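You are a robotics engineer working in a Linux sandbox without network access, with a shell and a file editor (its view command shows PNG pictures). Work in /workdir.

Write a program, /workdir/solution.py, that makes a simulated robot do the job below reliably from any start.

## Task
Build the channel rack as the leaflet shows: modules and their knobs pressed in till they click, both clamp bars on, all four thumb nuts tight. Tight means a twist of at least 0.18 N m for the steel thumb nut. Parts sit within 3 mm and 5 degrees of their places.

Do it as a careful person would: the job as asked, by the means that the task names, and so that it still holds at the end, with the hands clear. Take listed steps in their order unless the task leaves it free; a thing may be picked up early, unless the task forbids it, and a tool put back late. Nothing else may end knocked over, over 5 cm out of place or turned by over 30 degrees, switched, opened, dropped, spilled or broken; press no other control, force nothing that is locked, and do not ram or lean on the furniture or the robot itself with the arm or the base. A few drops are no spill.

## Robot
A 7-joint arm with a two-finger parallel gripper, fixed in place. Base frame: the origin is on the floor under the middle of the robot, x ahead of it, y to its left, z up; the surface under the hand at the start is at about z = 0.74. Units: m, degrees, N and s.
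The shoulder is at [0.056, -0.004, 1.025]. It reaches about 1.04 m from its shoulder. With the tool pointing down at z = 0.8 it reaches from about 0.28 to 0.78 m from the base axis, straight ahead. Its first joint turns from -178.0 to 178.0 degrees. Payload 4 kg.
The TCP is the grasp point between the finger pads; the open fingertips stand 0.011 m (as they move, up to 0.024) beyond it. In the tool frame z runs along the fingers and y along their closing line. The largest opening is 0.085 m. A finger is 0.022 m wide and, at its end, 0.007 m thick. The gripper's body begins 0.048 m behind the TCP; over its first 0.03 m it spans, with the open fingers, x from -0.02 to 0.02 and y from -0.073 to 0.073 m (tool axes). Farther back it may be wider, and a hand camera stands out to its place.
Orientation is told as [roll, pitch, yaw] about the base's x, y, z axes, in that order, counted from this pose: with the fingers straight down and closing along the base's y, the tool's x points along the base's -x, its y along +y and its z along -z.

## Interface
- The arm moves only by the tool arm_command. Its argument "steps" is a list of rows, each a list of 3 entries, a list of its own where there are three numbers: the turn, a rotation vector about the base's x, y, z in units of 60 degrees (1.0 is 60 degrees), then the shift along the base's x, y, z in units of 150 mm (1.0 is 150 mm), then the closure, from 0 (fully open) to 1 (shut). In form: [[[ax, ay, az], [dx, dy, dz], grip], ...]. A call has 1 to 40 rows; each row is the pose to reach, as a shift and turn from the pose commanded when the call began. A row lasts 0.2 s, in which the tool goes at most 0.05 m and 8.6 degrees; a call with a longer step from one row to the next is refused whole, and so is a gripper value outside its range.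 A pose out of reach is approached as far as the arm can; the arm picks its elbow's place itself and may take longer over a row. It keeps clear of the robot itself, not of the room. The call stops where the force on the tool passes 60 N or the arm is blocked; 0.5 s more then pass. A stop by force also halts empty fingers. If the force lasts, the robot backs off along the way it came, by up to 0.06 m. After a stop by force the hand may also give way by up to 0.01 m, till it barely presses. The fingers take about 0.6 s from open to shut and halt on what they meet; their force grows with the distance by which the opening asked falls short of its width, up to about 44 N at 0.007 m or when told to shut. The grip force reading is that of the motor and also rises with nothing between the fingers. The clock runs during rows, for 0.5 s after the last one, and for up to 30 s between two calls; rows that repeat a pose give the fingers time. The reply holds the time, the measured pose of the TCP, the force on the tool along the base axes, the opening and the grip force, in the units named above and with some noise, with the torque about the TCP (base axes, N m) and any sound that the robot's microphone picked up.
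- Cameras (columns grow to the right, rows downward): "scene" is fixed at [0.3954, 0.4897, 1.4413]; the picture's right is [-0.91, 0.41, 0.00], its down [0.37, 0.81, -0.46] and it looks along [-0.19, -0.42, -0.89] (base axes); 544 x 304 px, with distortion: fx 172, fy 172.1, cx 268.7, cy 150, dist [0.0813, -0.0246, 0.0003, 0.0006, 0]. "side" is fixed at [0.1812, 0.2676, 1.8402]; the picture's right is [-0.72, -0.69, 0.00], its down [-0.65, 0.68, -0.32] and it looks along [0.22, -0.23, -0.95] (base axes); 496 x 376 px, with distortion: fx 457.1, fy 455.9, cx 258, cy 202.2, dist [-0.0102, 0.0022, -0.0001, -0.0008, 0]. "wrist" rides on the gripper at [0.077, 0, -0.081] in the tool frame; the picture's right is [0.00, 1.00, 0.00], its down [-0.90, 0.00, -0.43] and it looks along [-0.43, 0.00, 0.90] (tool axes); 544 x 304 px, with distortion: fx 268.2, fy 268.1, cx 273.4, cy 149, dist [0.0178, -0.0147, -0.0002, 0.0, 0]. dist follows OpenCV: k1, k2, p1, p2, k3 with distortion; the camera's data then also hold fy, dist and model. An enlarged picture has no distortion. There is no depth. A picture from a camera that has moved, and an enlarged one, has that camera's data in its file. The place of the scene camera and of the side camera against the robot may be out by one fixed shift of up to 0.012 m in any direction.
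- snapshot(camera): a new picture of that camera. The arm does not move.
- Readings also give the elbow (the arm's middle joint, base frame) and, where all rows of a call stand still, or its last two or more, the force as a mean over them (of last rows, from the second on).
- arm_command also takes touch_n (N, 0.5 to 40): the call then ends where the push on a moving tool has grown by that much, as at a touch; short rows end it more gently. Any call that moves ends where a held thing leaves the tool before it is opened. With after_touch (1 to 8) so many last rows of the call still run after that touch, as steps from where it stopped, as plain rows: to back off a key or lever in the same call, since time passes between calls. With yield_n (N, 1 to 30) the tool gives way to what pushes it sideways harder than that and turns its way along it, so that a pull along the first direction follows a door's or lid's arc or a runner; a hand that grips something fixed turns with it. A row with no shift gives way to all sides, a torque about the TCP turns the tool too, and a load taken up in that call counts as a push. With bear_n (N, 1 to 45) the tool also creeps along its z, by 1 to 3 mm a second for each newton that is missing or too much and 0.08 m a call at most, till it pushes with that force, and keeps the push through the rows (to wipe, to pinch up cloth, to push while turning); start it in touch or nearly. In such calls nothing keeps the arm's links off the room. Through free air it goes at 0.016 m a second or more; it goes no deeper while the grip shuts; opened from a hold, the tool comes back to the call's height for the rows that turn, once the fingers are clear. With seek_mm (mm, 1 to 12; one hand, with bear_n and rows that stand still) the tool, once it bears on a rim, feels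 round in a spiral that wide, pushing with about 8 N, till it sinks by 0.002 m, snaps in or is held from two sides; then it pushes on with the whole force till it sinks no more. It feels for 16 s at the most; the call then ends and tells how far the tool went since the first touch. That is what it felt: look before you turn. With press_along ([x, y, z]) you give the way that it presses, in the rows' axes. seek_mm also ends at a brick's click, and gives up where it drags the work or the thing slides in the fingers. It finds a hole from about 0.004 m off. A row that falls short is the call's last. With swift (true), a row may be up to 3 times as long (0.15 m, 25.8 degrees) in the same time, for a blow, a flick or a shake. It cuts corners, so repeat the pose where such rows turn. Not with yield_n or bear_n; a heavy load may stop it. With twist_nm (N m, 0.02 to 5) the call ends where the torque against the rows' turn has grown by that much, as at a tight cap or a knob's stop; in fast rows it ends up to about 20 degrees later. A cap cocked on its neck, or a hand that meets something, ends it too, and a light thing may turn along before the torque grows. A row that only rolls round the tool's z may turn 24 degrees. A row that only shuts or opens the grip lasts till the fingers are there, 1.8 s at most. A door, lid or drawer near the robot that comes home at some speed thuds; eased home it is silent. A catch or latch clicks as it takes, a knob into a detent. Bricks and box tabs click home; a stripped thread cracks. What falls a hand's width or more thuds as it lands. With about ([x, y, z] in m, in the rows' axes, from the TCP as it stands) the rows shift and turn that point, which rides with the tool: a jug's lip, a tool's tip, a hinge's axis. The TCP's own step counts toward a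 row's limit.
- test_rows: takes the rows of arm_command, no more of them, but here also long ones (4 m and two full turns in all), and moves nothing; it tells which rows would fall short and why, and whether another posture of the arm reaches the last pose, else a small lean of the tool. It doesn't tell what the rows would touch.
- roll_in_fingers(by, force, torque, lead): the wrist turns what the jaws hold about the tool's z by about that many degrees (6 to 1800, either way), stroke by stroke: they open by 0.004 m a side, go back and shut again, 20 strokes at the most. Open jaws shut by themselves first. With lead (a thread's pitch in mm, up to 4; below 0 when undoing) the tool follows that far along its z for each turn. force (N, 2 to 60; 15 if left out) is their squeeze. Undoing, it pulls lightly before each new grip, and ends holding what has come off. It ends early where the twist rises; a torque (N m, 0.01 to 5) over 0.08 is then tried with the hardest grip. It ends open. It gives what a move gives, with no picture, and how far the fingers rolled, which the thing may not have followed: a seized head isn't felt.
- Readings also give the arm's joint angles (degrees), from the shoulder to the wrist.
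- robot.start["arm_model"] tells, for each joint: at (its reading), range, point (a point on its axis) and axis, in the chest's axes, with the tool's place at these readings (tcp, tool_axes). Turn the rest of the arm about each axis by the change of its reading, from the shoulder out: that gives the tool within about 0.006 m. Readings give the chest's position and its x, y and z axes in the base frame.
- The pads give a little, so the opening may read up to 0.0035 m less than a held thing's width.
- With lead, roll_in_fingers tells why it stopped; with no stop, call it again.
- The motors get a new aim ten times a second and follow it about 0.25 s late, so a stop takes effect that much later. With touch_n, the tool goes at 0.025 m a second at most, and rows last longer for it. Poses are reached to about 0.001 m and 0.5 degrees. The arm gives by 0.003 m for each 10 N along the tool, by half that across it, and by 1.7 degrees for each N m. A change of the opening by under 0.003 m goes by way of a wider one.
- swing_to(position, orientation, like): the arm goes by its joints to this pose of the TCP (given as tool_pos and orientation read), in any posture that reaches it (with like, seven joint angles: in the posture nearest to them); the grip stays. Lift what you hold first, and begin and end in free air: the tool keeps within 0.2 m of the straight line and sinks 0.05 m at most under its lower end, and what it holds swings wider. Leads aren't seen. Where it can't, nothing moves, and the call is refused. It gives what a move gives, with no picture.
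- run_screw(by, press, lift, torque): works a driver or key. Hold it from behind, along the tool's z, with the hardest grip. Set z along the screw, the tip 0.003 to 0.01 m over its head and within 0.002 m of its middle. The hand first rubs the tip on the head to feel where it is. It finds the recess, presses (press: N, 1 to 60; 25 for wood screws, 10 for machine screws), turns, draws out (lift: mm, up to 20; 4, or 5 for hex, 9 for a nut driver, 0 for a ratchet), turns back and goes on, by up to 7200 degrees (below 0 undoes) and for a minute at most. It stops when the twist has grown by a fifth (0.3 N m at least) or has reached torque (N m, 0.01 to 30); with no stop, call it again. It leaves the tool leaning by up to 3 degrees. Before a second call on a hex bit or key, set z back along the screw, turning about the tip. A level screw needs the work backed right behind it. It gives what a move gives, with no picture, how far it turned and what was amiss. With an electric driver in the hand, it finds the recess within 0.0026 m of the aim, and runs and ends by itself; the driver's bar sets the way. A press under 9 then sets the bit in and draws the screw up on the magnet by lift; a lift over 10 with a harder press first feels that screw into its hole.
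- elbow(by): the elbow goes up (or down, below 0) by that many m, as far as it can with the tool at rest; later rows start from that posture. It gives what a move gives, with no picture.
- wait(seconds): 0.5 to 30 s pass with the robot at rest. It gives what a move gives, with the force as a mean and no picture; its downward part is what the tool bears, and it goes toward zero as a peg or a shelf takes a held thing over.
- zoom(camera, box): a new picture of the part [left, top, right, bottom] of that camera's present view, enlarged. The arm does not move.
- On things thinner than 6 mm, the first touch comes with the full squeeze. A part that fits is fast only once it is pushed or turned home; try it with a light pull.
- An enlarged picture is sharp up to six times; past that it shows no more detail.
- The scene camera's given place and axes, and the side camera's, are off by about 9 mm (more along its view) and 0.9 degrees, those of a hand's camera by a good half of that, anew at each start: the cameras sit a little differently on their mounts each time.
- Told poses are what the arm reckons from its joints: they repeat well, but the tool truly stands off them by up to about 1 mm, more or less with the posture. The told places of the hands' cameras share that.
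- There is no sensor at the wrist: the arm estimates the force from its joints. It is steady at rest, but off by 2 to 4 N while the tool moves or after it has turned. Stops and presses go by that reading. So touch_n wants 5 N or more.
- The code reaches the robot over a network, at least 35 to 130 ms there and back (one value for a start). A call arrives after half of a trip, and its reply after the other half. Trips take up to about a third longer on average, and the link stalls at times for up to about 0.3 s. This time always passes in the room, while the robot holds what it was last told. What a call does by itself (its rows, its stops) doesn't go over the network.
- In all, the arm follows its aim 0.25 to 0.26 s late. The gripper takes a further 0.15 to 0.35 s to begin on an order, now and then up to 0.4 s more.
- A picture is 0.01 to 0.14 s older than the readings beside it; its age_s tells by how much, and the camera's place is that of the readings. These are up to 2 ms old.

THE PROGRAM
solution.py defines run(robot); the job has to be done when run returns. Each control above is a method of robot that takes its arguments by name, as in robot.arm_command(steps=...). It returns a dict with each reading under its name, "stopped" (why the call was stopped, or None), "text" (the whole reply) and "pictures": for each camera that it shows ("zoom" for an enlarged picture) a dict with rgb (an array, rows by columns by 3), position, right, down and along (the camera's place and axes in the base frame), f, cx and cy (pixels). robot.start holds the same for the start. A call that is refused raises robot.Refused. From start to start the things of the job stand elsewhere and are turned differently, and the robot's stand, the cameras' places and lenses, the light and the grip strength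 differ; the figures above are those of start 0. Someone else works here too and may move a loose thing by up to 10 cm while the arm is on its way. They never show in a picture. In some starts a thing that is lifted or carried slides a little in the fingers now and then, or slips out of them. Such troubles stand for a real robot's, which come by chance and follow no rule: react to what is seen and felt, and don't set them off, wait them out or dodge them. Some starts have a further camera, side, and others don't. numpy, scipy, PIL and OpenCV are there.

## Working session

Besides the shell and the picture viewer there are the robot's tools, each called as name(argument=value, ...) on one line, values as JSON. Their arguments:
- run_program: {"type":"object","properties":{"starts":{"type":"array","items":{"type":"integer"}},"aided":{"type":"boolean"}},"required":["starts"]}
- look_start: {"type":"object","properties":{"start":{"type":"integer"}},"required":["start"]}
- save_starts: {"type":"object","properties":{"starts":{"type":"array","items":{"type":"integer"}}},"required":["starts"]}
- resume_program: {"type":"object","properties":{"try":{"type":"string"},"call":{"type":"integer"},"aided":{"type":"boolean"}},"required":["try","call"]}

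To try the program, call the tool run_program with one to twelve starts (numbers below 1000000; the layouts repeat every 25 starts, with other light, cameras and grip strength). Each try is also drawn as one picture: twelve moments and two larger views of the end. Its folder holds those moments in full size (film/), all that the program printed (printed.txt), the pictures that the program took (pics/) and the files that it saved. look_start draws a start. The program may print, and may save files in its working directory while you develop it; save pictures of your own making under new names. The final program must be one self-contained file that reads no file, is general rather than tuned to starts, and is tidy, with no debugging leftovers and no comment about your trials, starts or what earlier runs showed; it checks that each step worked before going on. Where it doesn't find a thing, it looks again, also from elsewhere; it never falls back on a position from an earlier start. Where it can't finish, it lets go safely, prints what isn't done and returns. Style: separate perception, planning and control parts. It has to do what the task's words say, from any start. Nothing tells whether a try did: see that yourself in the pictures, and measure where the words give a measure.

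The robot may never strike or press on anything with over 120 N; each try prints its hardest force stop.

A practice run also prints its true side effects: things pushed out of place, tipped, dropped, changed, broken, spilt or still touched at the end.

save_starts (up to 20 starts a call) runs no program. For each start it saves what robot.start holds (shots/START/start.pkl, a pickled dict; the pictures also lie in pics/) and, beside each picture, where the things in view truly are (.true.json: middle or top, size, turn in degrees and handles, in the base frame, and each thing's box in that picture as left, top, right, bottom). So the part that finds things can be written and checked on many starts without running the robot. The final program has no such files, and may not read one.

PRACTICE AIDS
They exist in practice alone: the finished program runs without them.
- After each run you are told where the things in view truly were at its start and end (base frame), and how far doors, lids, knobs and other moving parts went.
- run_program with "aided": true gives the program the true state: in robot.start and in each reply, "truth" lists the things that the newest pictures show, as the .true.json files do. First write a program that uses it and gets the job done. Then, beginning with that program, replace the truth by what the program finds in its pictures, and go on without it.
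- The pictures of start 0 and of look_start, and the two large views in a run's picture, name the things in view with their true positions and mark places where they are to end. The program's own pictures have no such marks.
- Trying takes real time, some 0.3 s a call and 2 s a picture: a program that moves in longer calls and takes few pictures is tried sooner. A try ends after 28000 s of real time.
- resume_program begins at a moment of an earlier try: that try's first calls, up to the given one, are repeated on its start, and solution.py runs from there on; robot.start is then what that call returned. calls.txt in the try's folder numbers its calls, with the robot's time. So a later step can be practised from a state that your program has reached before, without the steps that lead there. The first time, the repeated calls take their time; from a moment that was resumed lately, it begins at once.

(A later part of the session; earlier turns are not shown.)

```bash
cd /workdir && cat src/70_build.py tools/hooks.py main.py mk.sh exp8.py exp10.py tools/drops.py
```

```text
class Builder(Handler):
    """Fits the parts to the rack, step by step, and checks each step."""

    ATTEMPTS = 8
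    NUT_OPENING, SNUG_TWIST = 2 * NUT_RADIUS + 8 * MM, 0.26

    def __init__(self, robot):
        super().__init__(robot)
        self.nut_homes = {}

    def fetch(self, step):
        """Gets the step's part into the fingers, held so that it can be fitted."""
        for _ in range(3):
            if self.pick(self.locate(step), self.scene.place(step)).direct:
                return
            self.set_down(self.scene.place(step))
        raise Trouble("no grip on it suits its place")

    def sight(self, step, place):
        """Corrects a pose on the rack by what the camera sees of the rack from here."""
        scene = self.scene
        if step.kind == "knob":
            expected = scene.rack @ shift(step.x, 0.0, PLATE[2])
            view = self.mask(self.camera.frame(extent("knob", place, 25 * MM)))
            fit = measure(joined(dial_outline, plate_outline), view, expected, 3 * MM, (2, 2, 0.2, 0.1, 0.1, 0.3))
        else:
            expected, fit = scene.rack, self.fit_rack(self.camera.take(HandCamera.WHOLE))
        note("rack", None, fit, expected)
        if fit.support < 0.5:
            raise Trouble("the rack is not where it was seen")
        seen = fit.pose @ inverse(expected) @ place
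        return upright(seen[:3, 3], yaw_of(seen))

    def approach(self, step, height):
        """Holds the load above its place and measures both. Returns the part's pose when it is home."""
        load, scene = self.load, self.scene
        for _ in range(3):
            place = self.planner.delivery(step.kind, load.seat, load.width, scene.place(step), scene.obstacles(load.thing))
            if place is None:
                raise Trouble("there is no room for the hand at the rack")
            self.travel(raised(place, height) @ inverse(load.seat))
            if self.check_load() < 5 * MM:
                break
        home = self.sight(step, place)
        self.arm.sounds = ""
        return home

    def clicked(self):
        return "snap" in self.arm.sounds or "click" in self.arm.sounds

    def height_over(self, home):
        return (self.arm.pose @ self.load.seat)[2, 3] - home[2, 3]

    def fit_module(self, step):
        """Feeds the module in with its foot swung forward, past the connector, and presses till it clicks."""
        home = self.approach(step, MODULE_HEIGHT + 22 * MM)
        self.arm.move(raised(home, 54 * MM) @ inverse(self.load.seat), speed=0.05)
        left = self.lower(raised(home, 38 * MM), 10.0)
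        note("entered", left, self.arm.force)
        if left > 9 * MM:
            self.arm.seek(3 * MM, 10.0)
            note("sought", self.height_over(home))
            if self.height_over(home) > 49 * MM:
                raise Trouble("it does not enter its slot")
        tilted = home @ shift(0.0, -0.4 * MM, -17 * MM) @ turn("x", -2.2) @ shift(z=17 * MM)
        self.lower(raised(tilted, 20 * MM), 13.0)
        left = self.lower(raised(tilted, 7 * MM), 11.0)
        note("inner", left, self.arm.force)
        if left > 5 * MM:
            raise Trouble("it has caught in its slot")
        self.lower(raised(home, -8 * MM), 15.0)
        note("pressed", self.height_over(home), self.arm.sounds.strip(), self.arm.force)
        for _ in range(2):
            if not self.clicked() and self.height_over(home) < 4 * MM:
                self.lower(raised(home, -16 * MM), 14.0, speed=0.012)
                note("pressed harder", self.height_over(home), self.arm.sounds.strip(), self.arm.force)
        if not self.clicked():
            raise Trouble("it did not click")
        return home

    def fit_knob(self, step):
        home = self.approach(step, 40 * MM)
        self.arm.move(raised(home, 14 * MM) @ inverse(self.load.seat), speed=0.04)
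        self.lower(raised(home, -8 * MM), 7.0, speed=0.012)
        note("entered", self.height_over(home), self.arm.sounds.strip(), self.arm.force)
        if not self.clicked():
            self.arm.seek(2.5 * MM, 14.0)
            note("sought", self.height_over(home), self.arm.sounds.strip())
        if not self.clicked():
            raise Trouble("it did not click")
        return home

    def fit_bar(self, step):
        home = self.approach(step, 55 * MM)
        self.arm.move(raised(home, 28 * MM) @ inverse(self.load.seat), speed=0.04)
        self.lower(raised(home, -6 * MM), 7.0, speed=0.012)
        self.check_load()
        note("lowered", self.height_over(home), self.arm.force)
        if self.height_over(home) > 2 * MM:
            self.arm.seek(5 * MM, 10.0)
            self.check_load()
            note("sought", self.height_over(home))
        if self.height_over(home) > 2 * MM:
            raise Trouble("it does not go onto the studs")
        return home

    def fit_nut(self, step):
        """Sets the nut on its stud, where it sinks as far as the start of the thread."""
        home = self.approach(step, 45 * MM)
        self.arm.move(raised(home, 17 * MM) @ inverse(self.load.seat), speed=0.04)
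        self.lower(home, 6.0, speed=0.012)
        note("lowered", self.height_over(home), self.arm.force)
        if self.height_over(home) > 10.5 * MM:
            self.arm.seek(2.5 * MM, 10.0)
            note("sought", self.height_over(home))
        if not 3.5 * MM < self.height_over(home) < 10.5 * MM:
            raise Trouble("it does not go onto the stud")
        return raised(home, self.height_over(home))

    def fit(self, step):
        """Fits the load, lets go and looks whether it has stayed in its place."""
        thing = self.load.thing
        home = {"module": self.fit_module, "knob": self.fit_knob, "bar": self.fit_bar, "nut": self.fit_nut}[step.kind](step)
        self.let_go()
        view = self.camera.frame(extent(step.kind, home))
        radius = (0.0, 3 * MM) if step.kind == "bar" else 3 * MM
        fit = measure(outline_of(thing), view, home, radius, (2, 2, 0.3, 0.1, 0.1, 0.5))
        note("seated", thing, fit, home)
        if not self.clicked() and (fit.support < 0.5 or apart(fit.pose, home) > 2.5 * MM):
            raise Mislaid("it has not stayed in its place", thing)
        thing.pose = home if step.kind == "nut" else self.scene.place(step)
        self.scene.loose.remove(thing)
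        self.scene.fitted[step] = thing

    def gauge_nut(self, step):
        """How far a nut has still to go down its stud. The first look, before it is turned, fixes its axis."""
        nut = self.scene.fitted[step]
        self.arm.prepare_opening(self.NUT_OPENING)
        self.travel(self.planner.nut_grip(raised(nut.pose, 25 * MM), self.scene.back))
        view = self.camera.frame(extent("nut", nut.pose, 14 * MM))
        if step in self.nut_homes:
            fit = max((fit_pose([view], nut_outline, raised(self.nut_homes[step], height), (0.2, 0.2, 2, 0.01, 0.01, 0.01),
                                reaches=FINE) for height in np.arange(-1.0, 8.0) * MM), key=lambda fit: fit.support)
        else:
            fit = measure(nut_outline, view, nut.pose, 3 * MM, (3, 3, 0.01, 0.01, 0.01, 0.01))
        note("gauged", nut, fit, nut.pose)
        if fit.support < 0.6:
            self.nut_homes.pop(step, None)
            self.scene.loose.append(self.scene.fitted.pop(step))
            raise Mislaid("it is not on its stud", nut)
        return fit.pose[2, 3] - self.nut_homes.setdefault(step, raised(fit.pose, -THREAD_TRAVEL))[2, 3]

    def grip_slips(self, tool):
        """Turns on slowly with the hardest grip. The jaws ride up over a corner only if the nut stays behind."""
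        arm, openings = self.arm, []
        arm.roll(tool)
        arm.set_opening(0.0)
        for angle in np.arange(0.0, 43.0, 7.0):
            arm.roll(tool @ turn("z", angle))
            openings.append(arm.opening)
        arm.set_opening(self.NUT_OPENING)
        note("openings", np.array(openings) * 1e3)
        return np.max(openings - np.minimum.accumulate(openings)) > 0.45 * MM

    def tighten(self, step):
        """Runs the nut down, stroke by stroke, till the twist is reached and the hardest grip slips on it."""
        arm, height = self.arm, self.gauge_nut(step)
        home = self.nut_homes[step]
        sweep = self.planner.sweep(home, self.NUT_OPENING, self.scene.fitted[step])
        if sweep is None:
            raise Trouble("there is no room to turn it")
        heading, angle = sweep
        note("sweep", wrap(heading - self.scene.back), angle)
        self.travel(self.planner.nut_grip(raised(home, height + 20 * MM), heading))
        if arm.feel(self.planner.nut_grip(raised(home, height), heading), 7.0) > 3 * MM:
            raise Trouble("the fingers met something")
        tight = False
        while not tight and height > -2.5 * THREAD_PITCH:
            tool = self.planner.nut_grip(raised(home, max(height - 0.3 * MM, 0.0)), heading)
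            arm.roll(tool)
            arm.set_opening(0.0)
            if abs(arm.opening - 2 * NUT_RADIUS) > 3 * MM:
                raise Trouble("the fingers missed it")
            resisted = not arm.roll(tool @ turn("z", angle), twist_nm=self.SNUG_TWIST)
            height -= THREAD_PITCH * max(abs(wrap(heading - yaw_of(arm.aim))), 45.0) / 360.0
            arm.set_opening(self.NUT_OPENING)
            tight = resisted and self.grip_slips(tool)
        note("run down", height, tight)
        arm.move(raised(arm.aim, 30 * MM))
        if not tight or self.gauge_nut(step) > 2 * MM:
            raise Trouble("it is not tight on the bar")

    def recover(self, step, trouble, attempt):
        """Gets back to a known state after a trouble: a part that is gone is looked for, one that is held is taken anew."""
        mislaid = trouble.thing if isinstance(trouble, Mislaid) else None
        if self.load and not self.holding():
            mislaid = self.load.thing
            mislaid.pose, self.load = self.arm.pose @ self.load.seat, None
            note("LOST", mislaid, pv(mislaid.pose), pv(inverse(self.scene.rack) @ mislaid.pose), self.arm.sounds.strip()[-20:])
        self.back_off()
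        if mislaid in self.scene.loose:
            self.scene.loose.remove(mislaid)
            self.search_near(mislaid.kind, mislaid.pose[:3, 3])
        elif self.load and attempt % 2 == 0:
            self.set_down(self.scene.place(step))

    def carry_out(self, step):
        trouble = None
        for attempt in range(self.ATTEMPTS):
            try:
                if trouble:
                    self.recover(step, trouble, attempt)
                if step not in self.scene.fitted:
                    if self.load is None:
                        self.fetch(step)
                    self.fit(step)
                if step.kind == "nut":
                    self.tighten(step)
                return
            except Trouble as error:
                trouble = error
                print(f"{step}: {trouble}")
                note("TROUBLE", step, trouble)
        raise Impasse(f"{self.ATTEMPTS} attempts failed")

    def withdraw(self):
        """Sets down what is still held and takes the hand clear of the table."""
        with contextlib.suppress(Trouble):
            if not self.holding():
                self.load = None
            self.back_off()
            if self.load:
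                self.set_down(self.scene.rack)
        with contextlib.suppress(Trouble):
            self.travel(self.planner.recess(self.scene.rack))


def run(robot):
    builder, left = Builder(robot), list(STEPS)
    try:
        builder.explore()
        save(builder, "survey")
        while left:
            builder.carry_out(left[0])
            save(builder, str(left[0]).replace(" ", ""))
            left.pop(0)
    except (Trouble, Impasse, robot.Refused) as reason:
        print(f"Stopped: {reason}.")
        builder.scene and builder.scene.room and save(builder, "fail")
    if builder.scene:
        builder.withdraw()
    print("Not done: " + ", ".join(map(str, left)) + "." if left else "The rack is built.")
# ---- development hooks ----
import time,pickle,base64,re,traceback
np.set_printoptions(precision=2,suppress=True,linewidth=200)
def pv(T): return np.r_[T[:3,3]*1e3,Rotation.from_matrix(T[:3,:3]).as_euler('xyz',degrees=True)]
class DEV: calls=0; t=0.0; views=[]; verbose=False
def log(*a): print(f'[{DEV.calls} {DEV.t:.0f}s]',*a,file=open('log.txt','a'))
class Tap:
    def __init__(s,robot): s.r=robot; s.start=robot.start; s.Refused=robot.Refused
    def __getattr__(s,name):
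        def call(**k):
            r=getattr(s.r,name)(**k); DEV.calls+=1; DEV.t=r.get('t',DEV.t); DEV.reply=r
            if name not in('zoom','snapshot'):
                o={a:b for a,b in k.items() if a!='steps'}
                extra=' '.join(l for l in r['text'].split('\n') if not re.match(r'(t|tool_pos|orientation|wrist_force|moment|gripper_width|grasp_force|joint angles|elbow|chest position|chest axes|mean force|joints allow[^:]*):',l))
                extra=re.sub(r'stopped in row.*','',extra)
                if DEV.verbose or (extra and name!='elbow' and 'snap' not in extra) or (r.get('stopped') and not re.search('as much as was asked|by the amount asked',r['stopped'])): log(name,len(k.get('steps',[])),o,'pos',np.array(r.get('tool_pos',[0]))*1e3,'F',r.get('mean force',r.get('wrist_force')),'M',r.get('moment'),'w',r.get('gripper_width'),'|',str(r.get('stopped'))[:75],'|',extra)
                j=r.get('joint angles')
                if j is not None and (j[1]<0 or j[5]<0 or abs(j[4])>140): log('ODD',name,j)
            return r
        return call
_take=HandCamera.take
def take(self,box):
    v=_take(self,box); d=dict(v.__dict__); d['rgb']=v.rgb.astype(np.uint8); d.pop('clear'); d['call']=DEV.calls
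    with open('views.pkl','ab') as f: pickle.dump(d,f)
    return v
HandCamera.take=take
def note(tag,*a):
    if len(a)==3 and isinstance(a[1],Fit):
        log(tag,a[0],'d',to_twist(inverse(a[2])@a[1].pose)*([1e3]*3+[57.3]*3),f'sup {a[1].support:.2f} seen {a[1].seen:.2f}')
        with open('fits.pkl','ab') as f: pickle.dump((DEV.calls,tag,None if a[0] is None else a[0].kind,a[1].pose,a[2]),f)
    else: log(tag,*[round(x*1e3,1) if isinstance(x,float) and abs(x)<.2 else x for x in a])
def plain(th): return (th.kind,th.pose,th.rgb,th.quality,th.colour)
def save(w,tag):
    sc=w.scene
    S=dict(homes={STEPS.index(k):v for k,v in w.nut_homes.items()},calls=DEV.calls,C=w.camera.correction,rack=sc.rack,leaflet=sc.leaflet,trays=sc.trays,rest=sc.rest,loose=[plain(t) for t in sc.loose],fitted=[(STEPS.index(k),plain(t)) for k,t in sc.fitted.items()],
           bias=w.arm.bias,commanded=w.arm.commanded,closure=w.arm.closure,load=None if w.load is None else (plain(w.load.thing),w.load.seat,w.load.width),room=sc.room and (sc.room.frame,(sc.room.radius*1e3).clip(0,255).astype(np.uint8)),lens=(w.camera.f,w.camera.centre,w.camera.size),kin=dict(w.kinematics.__dict__),
           told=w.arm.told,opening=w.arm.opening,joints=w.arm.joints,force=w.arm.force)
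    pickle.dump(S,open(f'state_{tag}.pkl','wb')); log('saved',tag)
def restore(cls,robot,S):
    w=cls.__new__(cls); a=w.arm=Arm.__new__(Arm); a.robot=robot; K=Kinematics.__new__(Kinematics); K.__dict__.update(S['kin']); a.kinematics=w.kinematics=K
    for k in('bias','commanded','closure','told','opening','joints','force'): setattr(a,k,S[k])
    a.stopped=None; a.sounds=''; a.text=''
    c=w.camera=HandCamera.__new__(HandCamera); c.arm=a; c.correction=S['C']; c.f,c.centre,c.size=S['lens']
    sc=w.scene=Scene(S['rack']); sc.leaflet=S['leaflet']; sc.trays=S['trays']; sc.rest=S.get('rest'); sc.loose=[Thing(*t) for t in S['loose']]; sc.fitted={STEPS[t[0] if len(t)==2 else i]:Thing(*(t[1] if len(t)==2 else t)) for i,t in enumerate(S['fitted'])}
    sc.room=Room.__new__(Room); sc.room.frame,sc.room.radius=S['room'][0],S['room'][1]/1e3
    w.nut_homes={STEPS[k]:v for k,v in S.get('homes',{}).items()}
    w.planner=Planner(K,sc); w.load=None if S['load'] is None else Load(Thing(*S['load'][0]),*S['load'][1:]); DEV.calls=S['calls']
    if w.load: w.load.thing=min((t for t in sc.loose if t.kind==w.load.thing.kind),key=lambda t:apart(t.pose,w.load.thing.pose))
    return w


_run=run
def run(robot):
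    try: _run(Tap(robot))
    except Exception as e: log(traceback.format_exc()); print(repr(e))
#!/bin/bash
# usage: mk.sh experiment.py [state.pkl]
cat src/*.py tools/hooks.py > solution.py
if [ -n "$2" ]; then python3 - "$2" >> solution.py <<'P'
import sys,base64,pickle
b=open(sys.argv[1],'rb').read(); print('STATE=pickle.loads(base64.b64decode(%r))'%base64.b64encode(b)); print('resume at call',pickle.loads(b)['calls'],file=sys.stderr)
P
fi
cat $1 >> solution.py; python3 -m py_compile solution.py


def run(robot):
  try:
    w=restore(Builder,Tap(robot),STATE); sc=w.scene; arm=w.arm
    for t in sc.loose: t.pose=sc.standing(t.kind,t.pose) if t.kind!='bar' else t.pose
    for step in STEPS:
        if step not in sc.fitted: w.carry_out(step); save(w,str(step).replace(' ',''))
    w.withdraw()
  except Exception as e:
    log(traceback.format_exc()); print(repr(e))


def run(robot):
  try:
    w=Builder(Tap(robot)); w.explore(); sc=w.scene; arm=w.arm; K=w.kinematics; save(w,'survey')
    rng=np.random.default_rng(int(abs(sc.rack[0,3])*1e4))
    def steps(kind): return [s for s in STEPS if s.kind==kind]
    todo=steps('module')[:4]+steps('knob')[:5]+steps('nut')+steps('bar')[:1]
    for n,step in enumerate(todo):
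      try:
        th=w.locate(step); w.pick(th,sc.place(step))
        place=None if step.kind=='bar' else w.planner.resting_place(w.load,sc.place(step))
        if n in (3,8,12) or place is None: place=sc.rack@upright((rng.uniform(-.12,.12),rng.uniform(-.03,.03),HEIGHT[step.kind]),rng.uniform(-30,30))
        tool=raised(place,rng.uniform(.05,.09))@inverse(w.load.seat)
        w.travel(tool)
        tilt=rng.uniform(25,55) if step.kind!='bar' else 0
        axis='y' if rng.random()<.5 else 'x'
        arm.move(tool@turn(axis,-tilt if axis=='y' else tilt*rng.choice([-1,1])))
        arm.set_opening(0.06); arm.rest(1.0); w.load=None; sc.loose.remove(th)
        spot=(arm.pose)[:3,3]; arm.move(raised(arm.aim,.05))
        first=DEV.calls; target=np.r_[spot[:2],sc.table+HEIGHT[step.kind]]; az=K.azimuth(target); T={}
        for distance,turns in ((0.33,(0,30,-30)),(0.36,(70,45,20)),(0.36,(-70,-45,-20))):
            if w.look_from(target,distance,az+np.array(turns),(15,25,5,35,-10)):
                w.camera.take(HandCamera.WHOLE); w.camera.take(HandCamera.MIDDLE)
                for t in DEV.reply.get('truth',[]): T[t['name']+str(np.round(t['centre'],2))]=t
        c=[t for t in T.values() if (step.colour in t['name'] and step.kind in t['name'])]
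        log('DROP',step,first,DEV.calls,spot*1e3,c)
        save(w,f'drop{n}')
      except Trouble as e:
        log('TROUBLE',step,e); w.load=None; w.back_off()
    # turn the wrist over on purpose, then unwind
    rec=w.planner.recess(sc.rack); w.travel(rec)
    base=upright((*K.column,0),K.azimuth(rec[:3,3]))
    def leaned(l): return base@hand_pose((0.36,0,sc.table+.62),0)@shift(z=-K.hand)@turn('y',l)@shift(z=K.hand)
    near=base@hand_pose((0.42,0,sc.table+.36),0)
    wrist=near@shift(z=-K.hand); wrist=base@hand_pose((0.42,0,sc.table+.52),0)
    def at(l): return wrist@turn('y',l)@shift(z=K.hand)
    for l in (0,30,60,85): arm.move(at(l)); log('lean',l,arm.joints)
    arm.move(at(85)@turn('x',25)); log('side',arm.joints)
    arm.move(at(50)@turn('x',25)); log('back',arm.joints)
    arm.move(at(50)); log('back',arm.joints)
    q=K.posture(rec); f=q.copy(); f[4]=170; f[5]=-q[5]; f[6]=wrap(q[6]+170)
    for j in w.planner.stages(arm.joints,f,arm.opening,None): log('wind',arm.swing(K.forward(j)[0],j),j,arm.joints)
    w.travel(viewing_pose(sc.rack[:3,3],.35,sc.back,0)); log('end',arm.joints)
  except Exception as e:
    log(traceback.format_exc()); print(repr(e))
exec(open('/workdir/tools/offline.py').read())
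import ast
def drops():
    out=[]
    for run in ('031_start100','031_start101','031_start103'):
        L=open(f'/workdir/runs/{run}/log.txt').read().split('\n')
        for i,l in enumerate(L):
            m=re.match(r'\[\d+ \d+s\] DROP (.*?) (\d+) (\d+) \[(.*?)\] (.*)',l)
            if m:
                name=m[1]; step=next(s for s in STEPS if str(s)==name); T=ast.literal_eval(m[5]); tag=L[i+1].split()[-1]
                out.append(dict(run=run,step=step,first=int(m[2]),last=int(m[3]),spot=np.array(m[4].split(),float)/1e3,truth=T[-1] if T else None,tag=tag))
    return out
_V={}
def drop_views(d):
    if d['run'] not in _V: _V[d['run']]=views(d['run'])
    V=[v for v in _V[d['run']] if d['first']<v.call<=d['last']]
    for v in V: v.calibrate(inverse(v.told)@v.camera)
    return V
def real_drops():
    out=[]
    for run,name,a,b,spot,t in (('032_start113','front left nut',593,604,(-100.6,-591,876),None),('032_start118','front right nut',423,434,(709,-176,780),None),
        ('032_start115','back bar',279,290,(362,-446,871),dict(centre=[.293,-.351,.745])),('032_start114','red module',80,89,(475,156,920),None)):
        out.append(dict(run=run,step=next(s for s in STEPS if str(s)==name),first=a,last=b,spot=np.array(spot)/1e3,truth=t,tag='survey'))
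    return out
def crop(v,T,solid,size=200):
    p=apply(T,solid.middle); c=v.project(p)[0]; r=max(4,int(max(0.7*min(solid.size.max(),.3),.03)/v.pixel_size(p))); k=size/(2*r)
    M=np.array([[k,0,size/2-k*c[0]],[0,k,size/2-k*c[1]]]); im=cv2.warpAffine(v.rgb,M,(size,size),flags=cv2.INTER_CUBIC)[:,:,::-1].clip(0,255).astype(np.uint8).copy()
    o=solid(apply(inverse(T),v.eye))
    for u,w in v.project(apply(T,o[:,:3]))[0]@M[:,:2].T+M[:,2]:
        if 0<=u<size-1 and 0<=w<size-1: im[int(round(w)),int(round(u))]=(0,255,0)
    return im
```

```bash
cd /workdir && cat /tmp/t5.py; echo ------; cat tools/offline.py; echo -----; cat tools/ed.py tools/sum.sh tools/lg.sh; grep -h LOST runs/0[23]*/log.txt | cut -c1-170
```

```text
exec(open('/workdir/tools/drops.py').read())
D=drops()+real_drops(); ims=[]; rng=np.random.default_rng(0)
for i in map(int,sys.argv[1:]):
    d=D[i]; w=state(d['run'],d['tag']); sc=w.scene; V=drop_views(d)[0::2]; kind=d['step'].kind; S=SOLIDS[kind]
    N=200000; xy=d['spot'][:2]+rng.normal(size=(N,2))*0.07
    loc=apply(inverse(sc.rack),np.c_[xy,np.zeros(N)]); z=np.where((np.abs(loc[:,:2])<RACK[:2]/2).all(axis=1),sc.rack[2,3],sc.table+.001)
    t0=time.time(); F=find_tumbled(V,S,np.c_[xy,z],rng); t=d['truth']
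    K=[]
    for s,T in F:
        if all(np.linalg.norm(apply(T,S.middle)-apply(U,S.middle))>.015 for _,U in K): K.append((s,T))
    print(i,d['step'],round(time.time()-t0),'tilt',t and t.get('tilt'),'|',' | '.join(f'{s:.2f} t{tilt_of(T):.0f} '+(f'e{np.linalg.norm(apply(T,S.middle)-t["centre"])*1e3:.0f}' if t else f'd{np.linalg.norm(T[:2,3]-d["spot"][:2])*1e3:.0f}') for s,T in K[:4]),flush=True)
    pickle.dump(K,open(f'/tmp/fall_{i}.pkl','wb'))
------
exec(open('/workdir/tools/dev.py').read())
_h=open('/workdir/tools/hooks.py').read()
exec(_h[_h.index('def plain'):]); 
class DEV: calls=0
def log(*a): print(*a)
def note(*a): print(*a)
def state(run,tag): return restore(Builder,None,pickle.load(open(f'/workdir/runs/{run}/state_{tag}.pkl','rb')))
-----
def sub(path, old, new):
    path='/workdir/src/'+path
    s=open(path).read()
    assert s.count(old)==1, (s.count(old), path, old[:70])
    open(path,'w').write(s.replace(old,new))
def cut(path, start, end, new):
    path='/workdir/src/'+path
    s=open(path).read()
    assert s.count(start)==1, (s.count(start), start)
    a=s.index(start); b=s.index(end,a+1) if end else len(s)
    open(path,'w').write(s[:a]+new+s[b:])
#!/bin/bash
# troubles of a batch: sum.sh NNN [pattern]
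for d in runs/$1_start*; do echo "== $d $(tail -1 $d/log.txt | cut -c1-40)"; grep -E "${2:-TROUBLE|LOST|UNWIND|Error|sought|harder|thud|survey [0-9]|out of reach}" $d/log.txt | sed -e 's/  */ /g' | cut -c1-${3:-170}; done
#!/bin/bash
# compact log
grep -v -E '^(tool_pos|orientation|wrist_force|moment|gripper_width|grasp_force|joint|elbow|chest|mean)|saved|File|\^\^|~~|^    ' runs/$1/log.txt | sed -e 's/stopped in row \([0-9]*\): the force on the tool changed[^|]*|/touch \1|/' -e 's/arm_command/cmd/' -e 's/  */ /g' | cut -c1-${2:-190}
[101 191s] LOST at [ 749.61 -147.72  920.94    0.      0.1    58.63] from [ 756.44 -147.21  795.04    0.      0.     60.75]
[256 518s] LOST blue knob [ 455.39 -390.6   866.88   -0.2     0.02  -40.28] [-0.29 18.15 63.68 -0.2   0.02 94.87] ud, thud, thud, thud
[479 892s] LOST nut [ 304.13 -776.32  780.06   -0.07   -0.16 -138.  ] [329.09 175.9  -22.72  -0.07  -0.16  -0.24] 
[592 1126s] LOST nut [-100.61 -590.99  876.79    0.17    0.1  -133.96] [ 500.89 -156.37   73.65    0.17    0.1     0.97] thud
[79 156s] LOST red module [475.16 156.42 920.27  -0.    -0.3  -89.48] [-262.5  -159.16  116.94   -0.     -0.3     2.38] snap
[278 548s] LOST bar [ 362.53 -445.73  871.37    0.92    0.72 -134.74] [-4.9  29.72 68.61  0.92  0.72 -0.16] snap
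[114 222s] LOST blue module [477.72 400.19 902.19   0.2   -0.1  -90.02] [-411.12  -99.59   98.83    0.2    -0.1    -1.69] snap
[410 792s] LOST nut [ 709.91 -176.9   779.76    0.     -0.1   -88.14] [172.48 115.71 -23.59   0.    -0.1    0.2 ] 
[422 811s] LOST nut [ 709.4  -176.33  779.85    0.      0.   -105.2 ] [171.89 115.2  -23.5    0.     0.   -16.87] 
[173 312s] LOST green module [459.61 267.87 820.99   0.     0.   -62.76] [-359.67 -227.29   17.97    0.      0.     33.25] snap
[333 605s] LOST nut [ 533.35 -393.89  783.7     0.05    0.19 -114.07] [290.75 -84.77 -19.33   0.05   0.19 -18.07] 
[313 589s] LOST bar [ 329.99 -261.37  789.43   -5.7    -0.02 -135.16] [  18.67 -158.65  -12.8    -5.7    -0.02    3.3 ] snap
```

```bash
cd /workdir && cat tools/dev.py | head -60; grep -h -E "gripped bar|in hand bar|lowered|seated bar" runs/032_start{113,115,121,124}/log.txt | grep -v "^$" | sed -e 's/  */ /g' | cut -c1-150 | head -50
```

```text
import glob,pickle,sys,time,os,re
exec(compile(''.join(open(f).read() for f in sorted(glob.glob('/workdir/src/*.py'))),'solution','exec'))
np.set_printoptions(precision=2,suppress=True,linewidth=200)
def pv(T): return np.r_[T[:3,3]*1e3,Rotation.from_matrix(T[:3,:3]).as_euler('xyz',degrees=True)]
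def draw(view,shape=None,T=None,im=None,col=(0,255,0),k=1):
    if im is None:
        im=view.rgb.clip(0,255).astype(np.uint8)[:,:,::-1].copy()
        cs,_=cv2.findContours(1-view.clear,cv2.RETR_LIST,cv2.CHAIN_APPROX_NONE)
        cv2.drawContours(im,cs,-1,(255,0,255),1)
        if k!=1: im=cv2.resize(im,None,fx=k,fy=k,interpolation=cv2.INTER_CUBIC)
    if shape is not None:
        o=shape(apply(inverse(T),view.eye)); px,_=view.project(apply(T,o[:,:3]))
        for u,v in (px+.5)*k-.5:
            if 0<=u<im.shape[1]-1 and 0<=v<im.shape[0]-1: im[int(round(v)),int(round(u))]=col
    return im
def sheet(ims,cols,out='/workdir/view/a.png'):
    H=max(i.shape[0] for i in ims);W=max(i.shape[1] for i in ims)
    ims=[cv2.copyMakeBorder(i,0,H-i.shape[0],0,W-i.shape[1],0) for i in ims]
    while len(ims)%cols: ims.append(ims[0]*0)
    cv2.imwrite(out,np.vstack([np.hstack(ims[i:i+cols]) for i in range(0,len(ims),cols)]))
def label(im,t): cv2.putText(im,str(t),(3,14),0,0.5,(0,0,0),3); cv2.putText(im,str(t),(3,14),0,0.5,(0,255,255),1); return im
sys.path.insert(0,'/workdir/tools'); from truth import truth
def mkview(d,C='keep'):
    v=View.__new__(View); v.__dict__.update(d); v.rgb=d['rgb'].astype(np.float32)
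    v.calibrate(inverse(v.told)@v.camera if isinstance(C,str) else C); return v
def load(run):
    D=pickle.load(open(f'/workdir/runs/{run}/data.pkl','rb'))
    for k in D:
        if isinstance(D[k],list): D[k]=[mkview(d,D['C']) for d in D[k]]
    return D
def mosaic(views,F,hx=.6,hy=.33,cell=.001):
    out=None
    for v in views:
        im,ok=v.rectify(F,hx,hy,cell)
        ys,xs=(np.indices(ok.shape)-np.array(ok.shape)[:,None,None]//2)*cell
        e=apply(inverse(F),v.eye); w=np.where(ok,1/(np.hypot(xs-e[0],ys-e[1])+.01),0)
        if out is None: out=im*0; W=w*0
        out[w>W]=im[w>W]; W=np.maximum(W,w)
    return out[::-1,:,::-1].clip(0,255).astype(np.uint8).copy()
def views(run,first=0,last=10**9):
    out=[]
    with open(f'/workdir/runs/{run}/views.pkl','rb') as f:
        while True:
            try: d=pickle.load(f)
            except EOFError: break
            if first<=d['call']<=last:
                v=mkview(d,None if np.allclose(d['told'],d['camera']) else 'keep'); out.append(v)
    return out
def fits(run):
    F=[]
    with open(f'/workdir/runs/{run}/fits.pkl','rb') as f:
        while True:
            try: F.append(pickle.load(f))
            except EOFError: break
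    return F
[273 500s] gripped bar [ -3.14 -0.2 17.79 179.96 15.2 179.9 ] 16.1 14.999999999999996
[276 506s] in hand bar d [-5.93 0.63 -4.87 -0.02 0.92 -0.13] sup 0.98 seen 0.16
[278 508s] in hand bar d [ 0.03 -0.01 -0.02 -0. -0.22 -0.02] sup 0.98 seen 0.16
[282 512s] in hand bar d [-0.02 -0.03 0.02 -0.01 0.11 -0.05] sup 1.00 seen 0.15
[282 512s] lowered 18.4 [-0.7 0.2 -1.1]
[285 522s] in hand bar d [-0.1 0.06 0.1 -0.02 0.28 -0.06] sup 0.88 seen 0.17
[288 525s] seated bar d [-0. -0.32 -0.06 -0. -0. -0.18] sup 1.00 seen 0.44
[296 546s] gripped bar [ 20.54 1.4 17.83 -180. 0.1 0.06] 16.7 11.999999999999988
[299 551s] in hand bar d [ 0.01 0.64 -0.58 0. 1.32 -0. ] sup 0.85 seen 0.16
[303 555s] in hand bar d [-2.92 0.13 -4.43 0. 1.57 -0.1 ] sup 0.88 seen 0.16
[303 555s] lowered 10.2 [-0.6 -1.4 0.6]
[306 562s] in hand bar d [-0.1 0.2 -0.47 -0. 1.45 -0.04] sup 0.88 seen 0.17
[309 565s] seated bar d [-0.05 -0.24 -0.08 -0. -0. -0.2 ] sup 0.96 seen 0.57
[320 588s] lowered 7.7 [ 1.1 0.3 -0.6]
[419 782s] lowered 8.6 [-2.2 0.7 -0.8]
[508 954s] lowered 7.0 [ 0.5 0.6 -0.6]
[276 543s] gripped bar [ -3.47 0.08 19.33 -179.85 15.4 -178.63] 16.3 16.129883951800448
[297 588s] gripped bar [ -0.02 0.23 16.62 -180. -0.1 -0.05] 16.1 6.000000000000026
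[300 594s] in hand bar d [ 0.05 -0.23 -0.12 -0.01 1.5 0.04] sup 1.00 seen 0.18
[304 601s] in hand bar d [-0. 0.15 0.07 0. -0.48 0.04] sup 0.83 seen 0.18
[304 601s] lowered -0.4 [-1. 1. 2.7]
[307 605s] seated bar d [-0.18 0.3 -0.06 -0. -0. -0.05] sup 0.91 seen 0.68
[278 516s] gripped bar [ -4.72 2.27 20.37 -179.23 19.7 -175.63] 16.8 23.19669195696379
[281 521s] in hand bar d [ -9.32 -1. -10.97 0.39 -5.82 -0.22] sup 0.35 seen 0.21
[284 524s] in hand bar d [-0.02 1.94 0.02 0.02 -0.09 0.05] sup 0.12 seen 0.22
[287 531s] in hand bar d [-0. 2.07 0. 0.02 -0.06 0.06] sup 0.16 seen 0.22
[309 578s] gripped bar [ -0.27 1.17 18.47 180. 0. 0.09] 16.8 11.999999999999988
[312 584s] in hand bar d [ 3.75 0.05 -7.25 -0. -1. 0.22] sup 0.81 seen 0.21
[314 585s] in hand bar d [-0.03 -0.03 0.03 -0. 0.23 0.07] sup 0.80 seen 0.21
[318 590s] in hand bar d [ 0.04 0.27 0.1 -0. -0.33 -0.06] sup 0.76 seen 0.19
[318 590s] lowered 16.0 [0.1 0.3 0.4]
[321 598s] in hand bar d [-1.31 -0.03 2.9 -0. -1.06 0.1 ] sup 0.74 seen 0.19
[324 601s] seated bar d [-0.34 0.5 0.01 0. 0. 0.2 ] sup 0.83 seen 0.67
[356 652s] gripped bar [ 18.56 2.15 23.53 -179.78 9.5 -177.68] 16.8 15.57339365477228
[359 657s] in hand bar d [-0.04 1.35 0.1 -0. 0.17 -0.02] sup 0.20 seen 0.21
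[362 661s] in hand bar d [ 0.62 -0.7 -20.09 0.79 -21.76 1.01] sup 0.52 seen 0.21
[365 666s] in hand bar d [ 8.65 0.16 -22.33 0.77 -21.73 1.25] sup 0.51 seen 0.23
[377 692s] gripped bar [ -23. 0.35 16.83 -179.86 9.9 -178.13] 16.8 15.57339365477228
[380 697s] in hand bar d [ 0. -1.93 0.09 0.11 -0.26 0.9 ] sup 0.49 seen 0.19
[383 700s] in hand bar d [ 0.01 -2.13 0.05 0.09 -0.19 0.79] sup 0.43 seen 0.19
[386 706s] in hand bar d [ 2.77 0.95 -6.29 0.61 -21.49 1.01] sup 0.54 seen 0.23
[397 731s] gripped bar [ 20.11 2.28 21.41 -179.94 4.7 -178.73] 16.8 12.985884702377762
[401 745s] in hand bar d [-0.01 -2.35 -0.18 0.05 -0.49 0.87] sup 0.74 seen 0.17
[403 747s] in hand bar d [ 0.03 0.38 -0.27 0.04 -0.67 0.67] sup 0.86 seen 0.16
[407 753s] in hand bar d [ 0.01 0.02 -0.18 -0.01 -0.54 -0.08] sup 0.93 seen 0.16
[407 753s] lowered -0.9 [-0.6 -0.4 -1.3]
[410 756s] seated bar d [ 1.42 -0.05 0.05 -0. -0.01 -0.14] sup 0.95 seen 0.59
[422 784s] lowered 7.7 [-0.7 -1.4 0.5]
[510 963s] lowered 7.8 [ 0.4 -1. -0.3]
[600 1138s] lowered 7.6 [-0.1 -0.1 -0.6]
```

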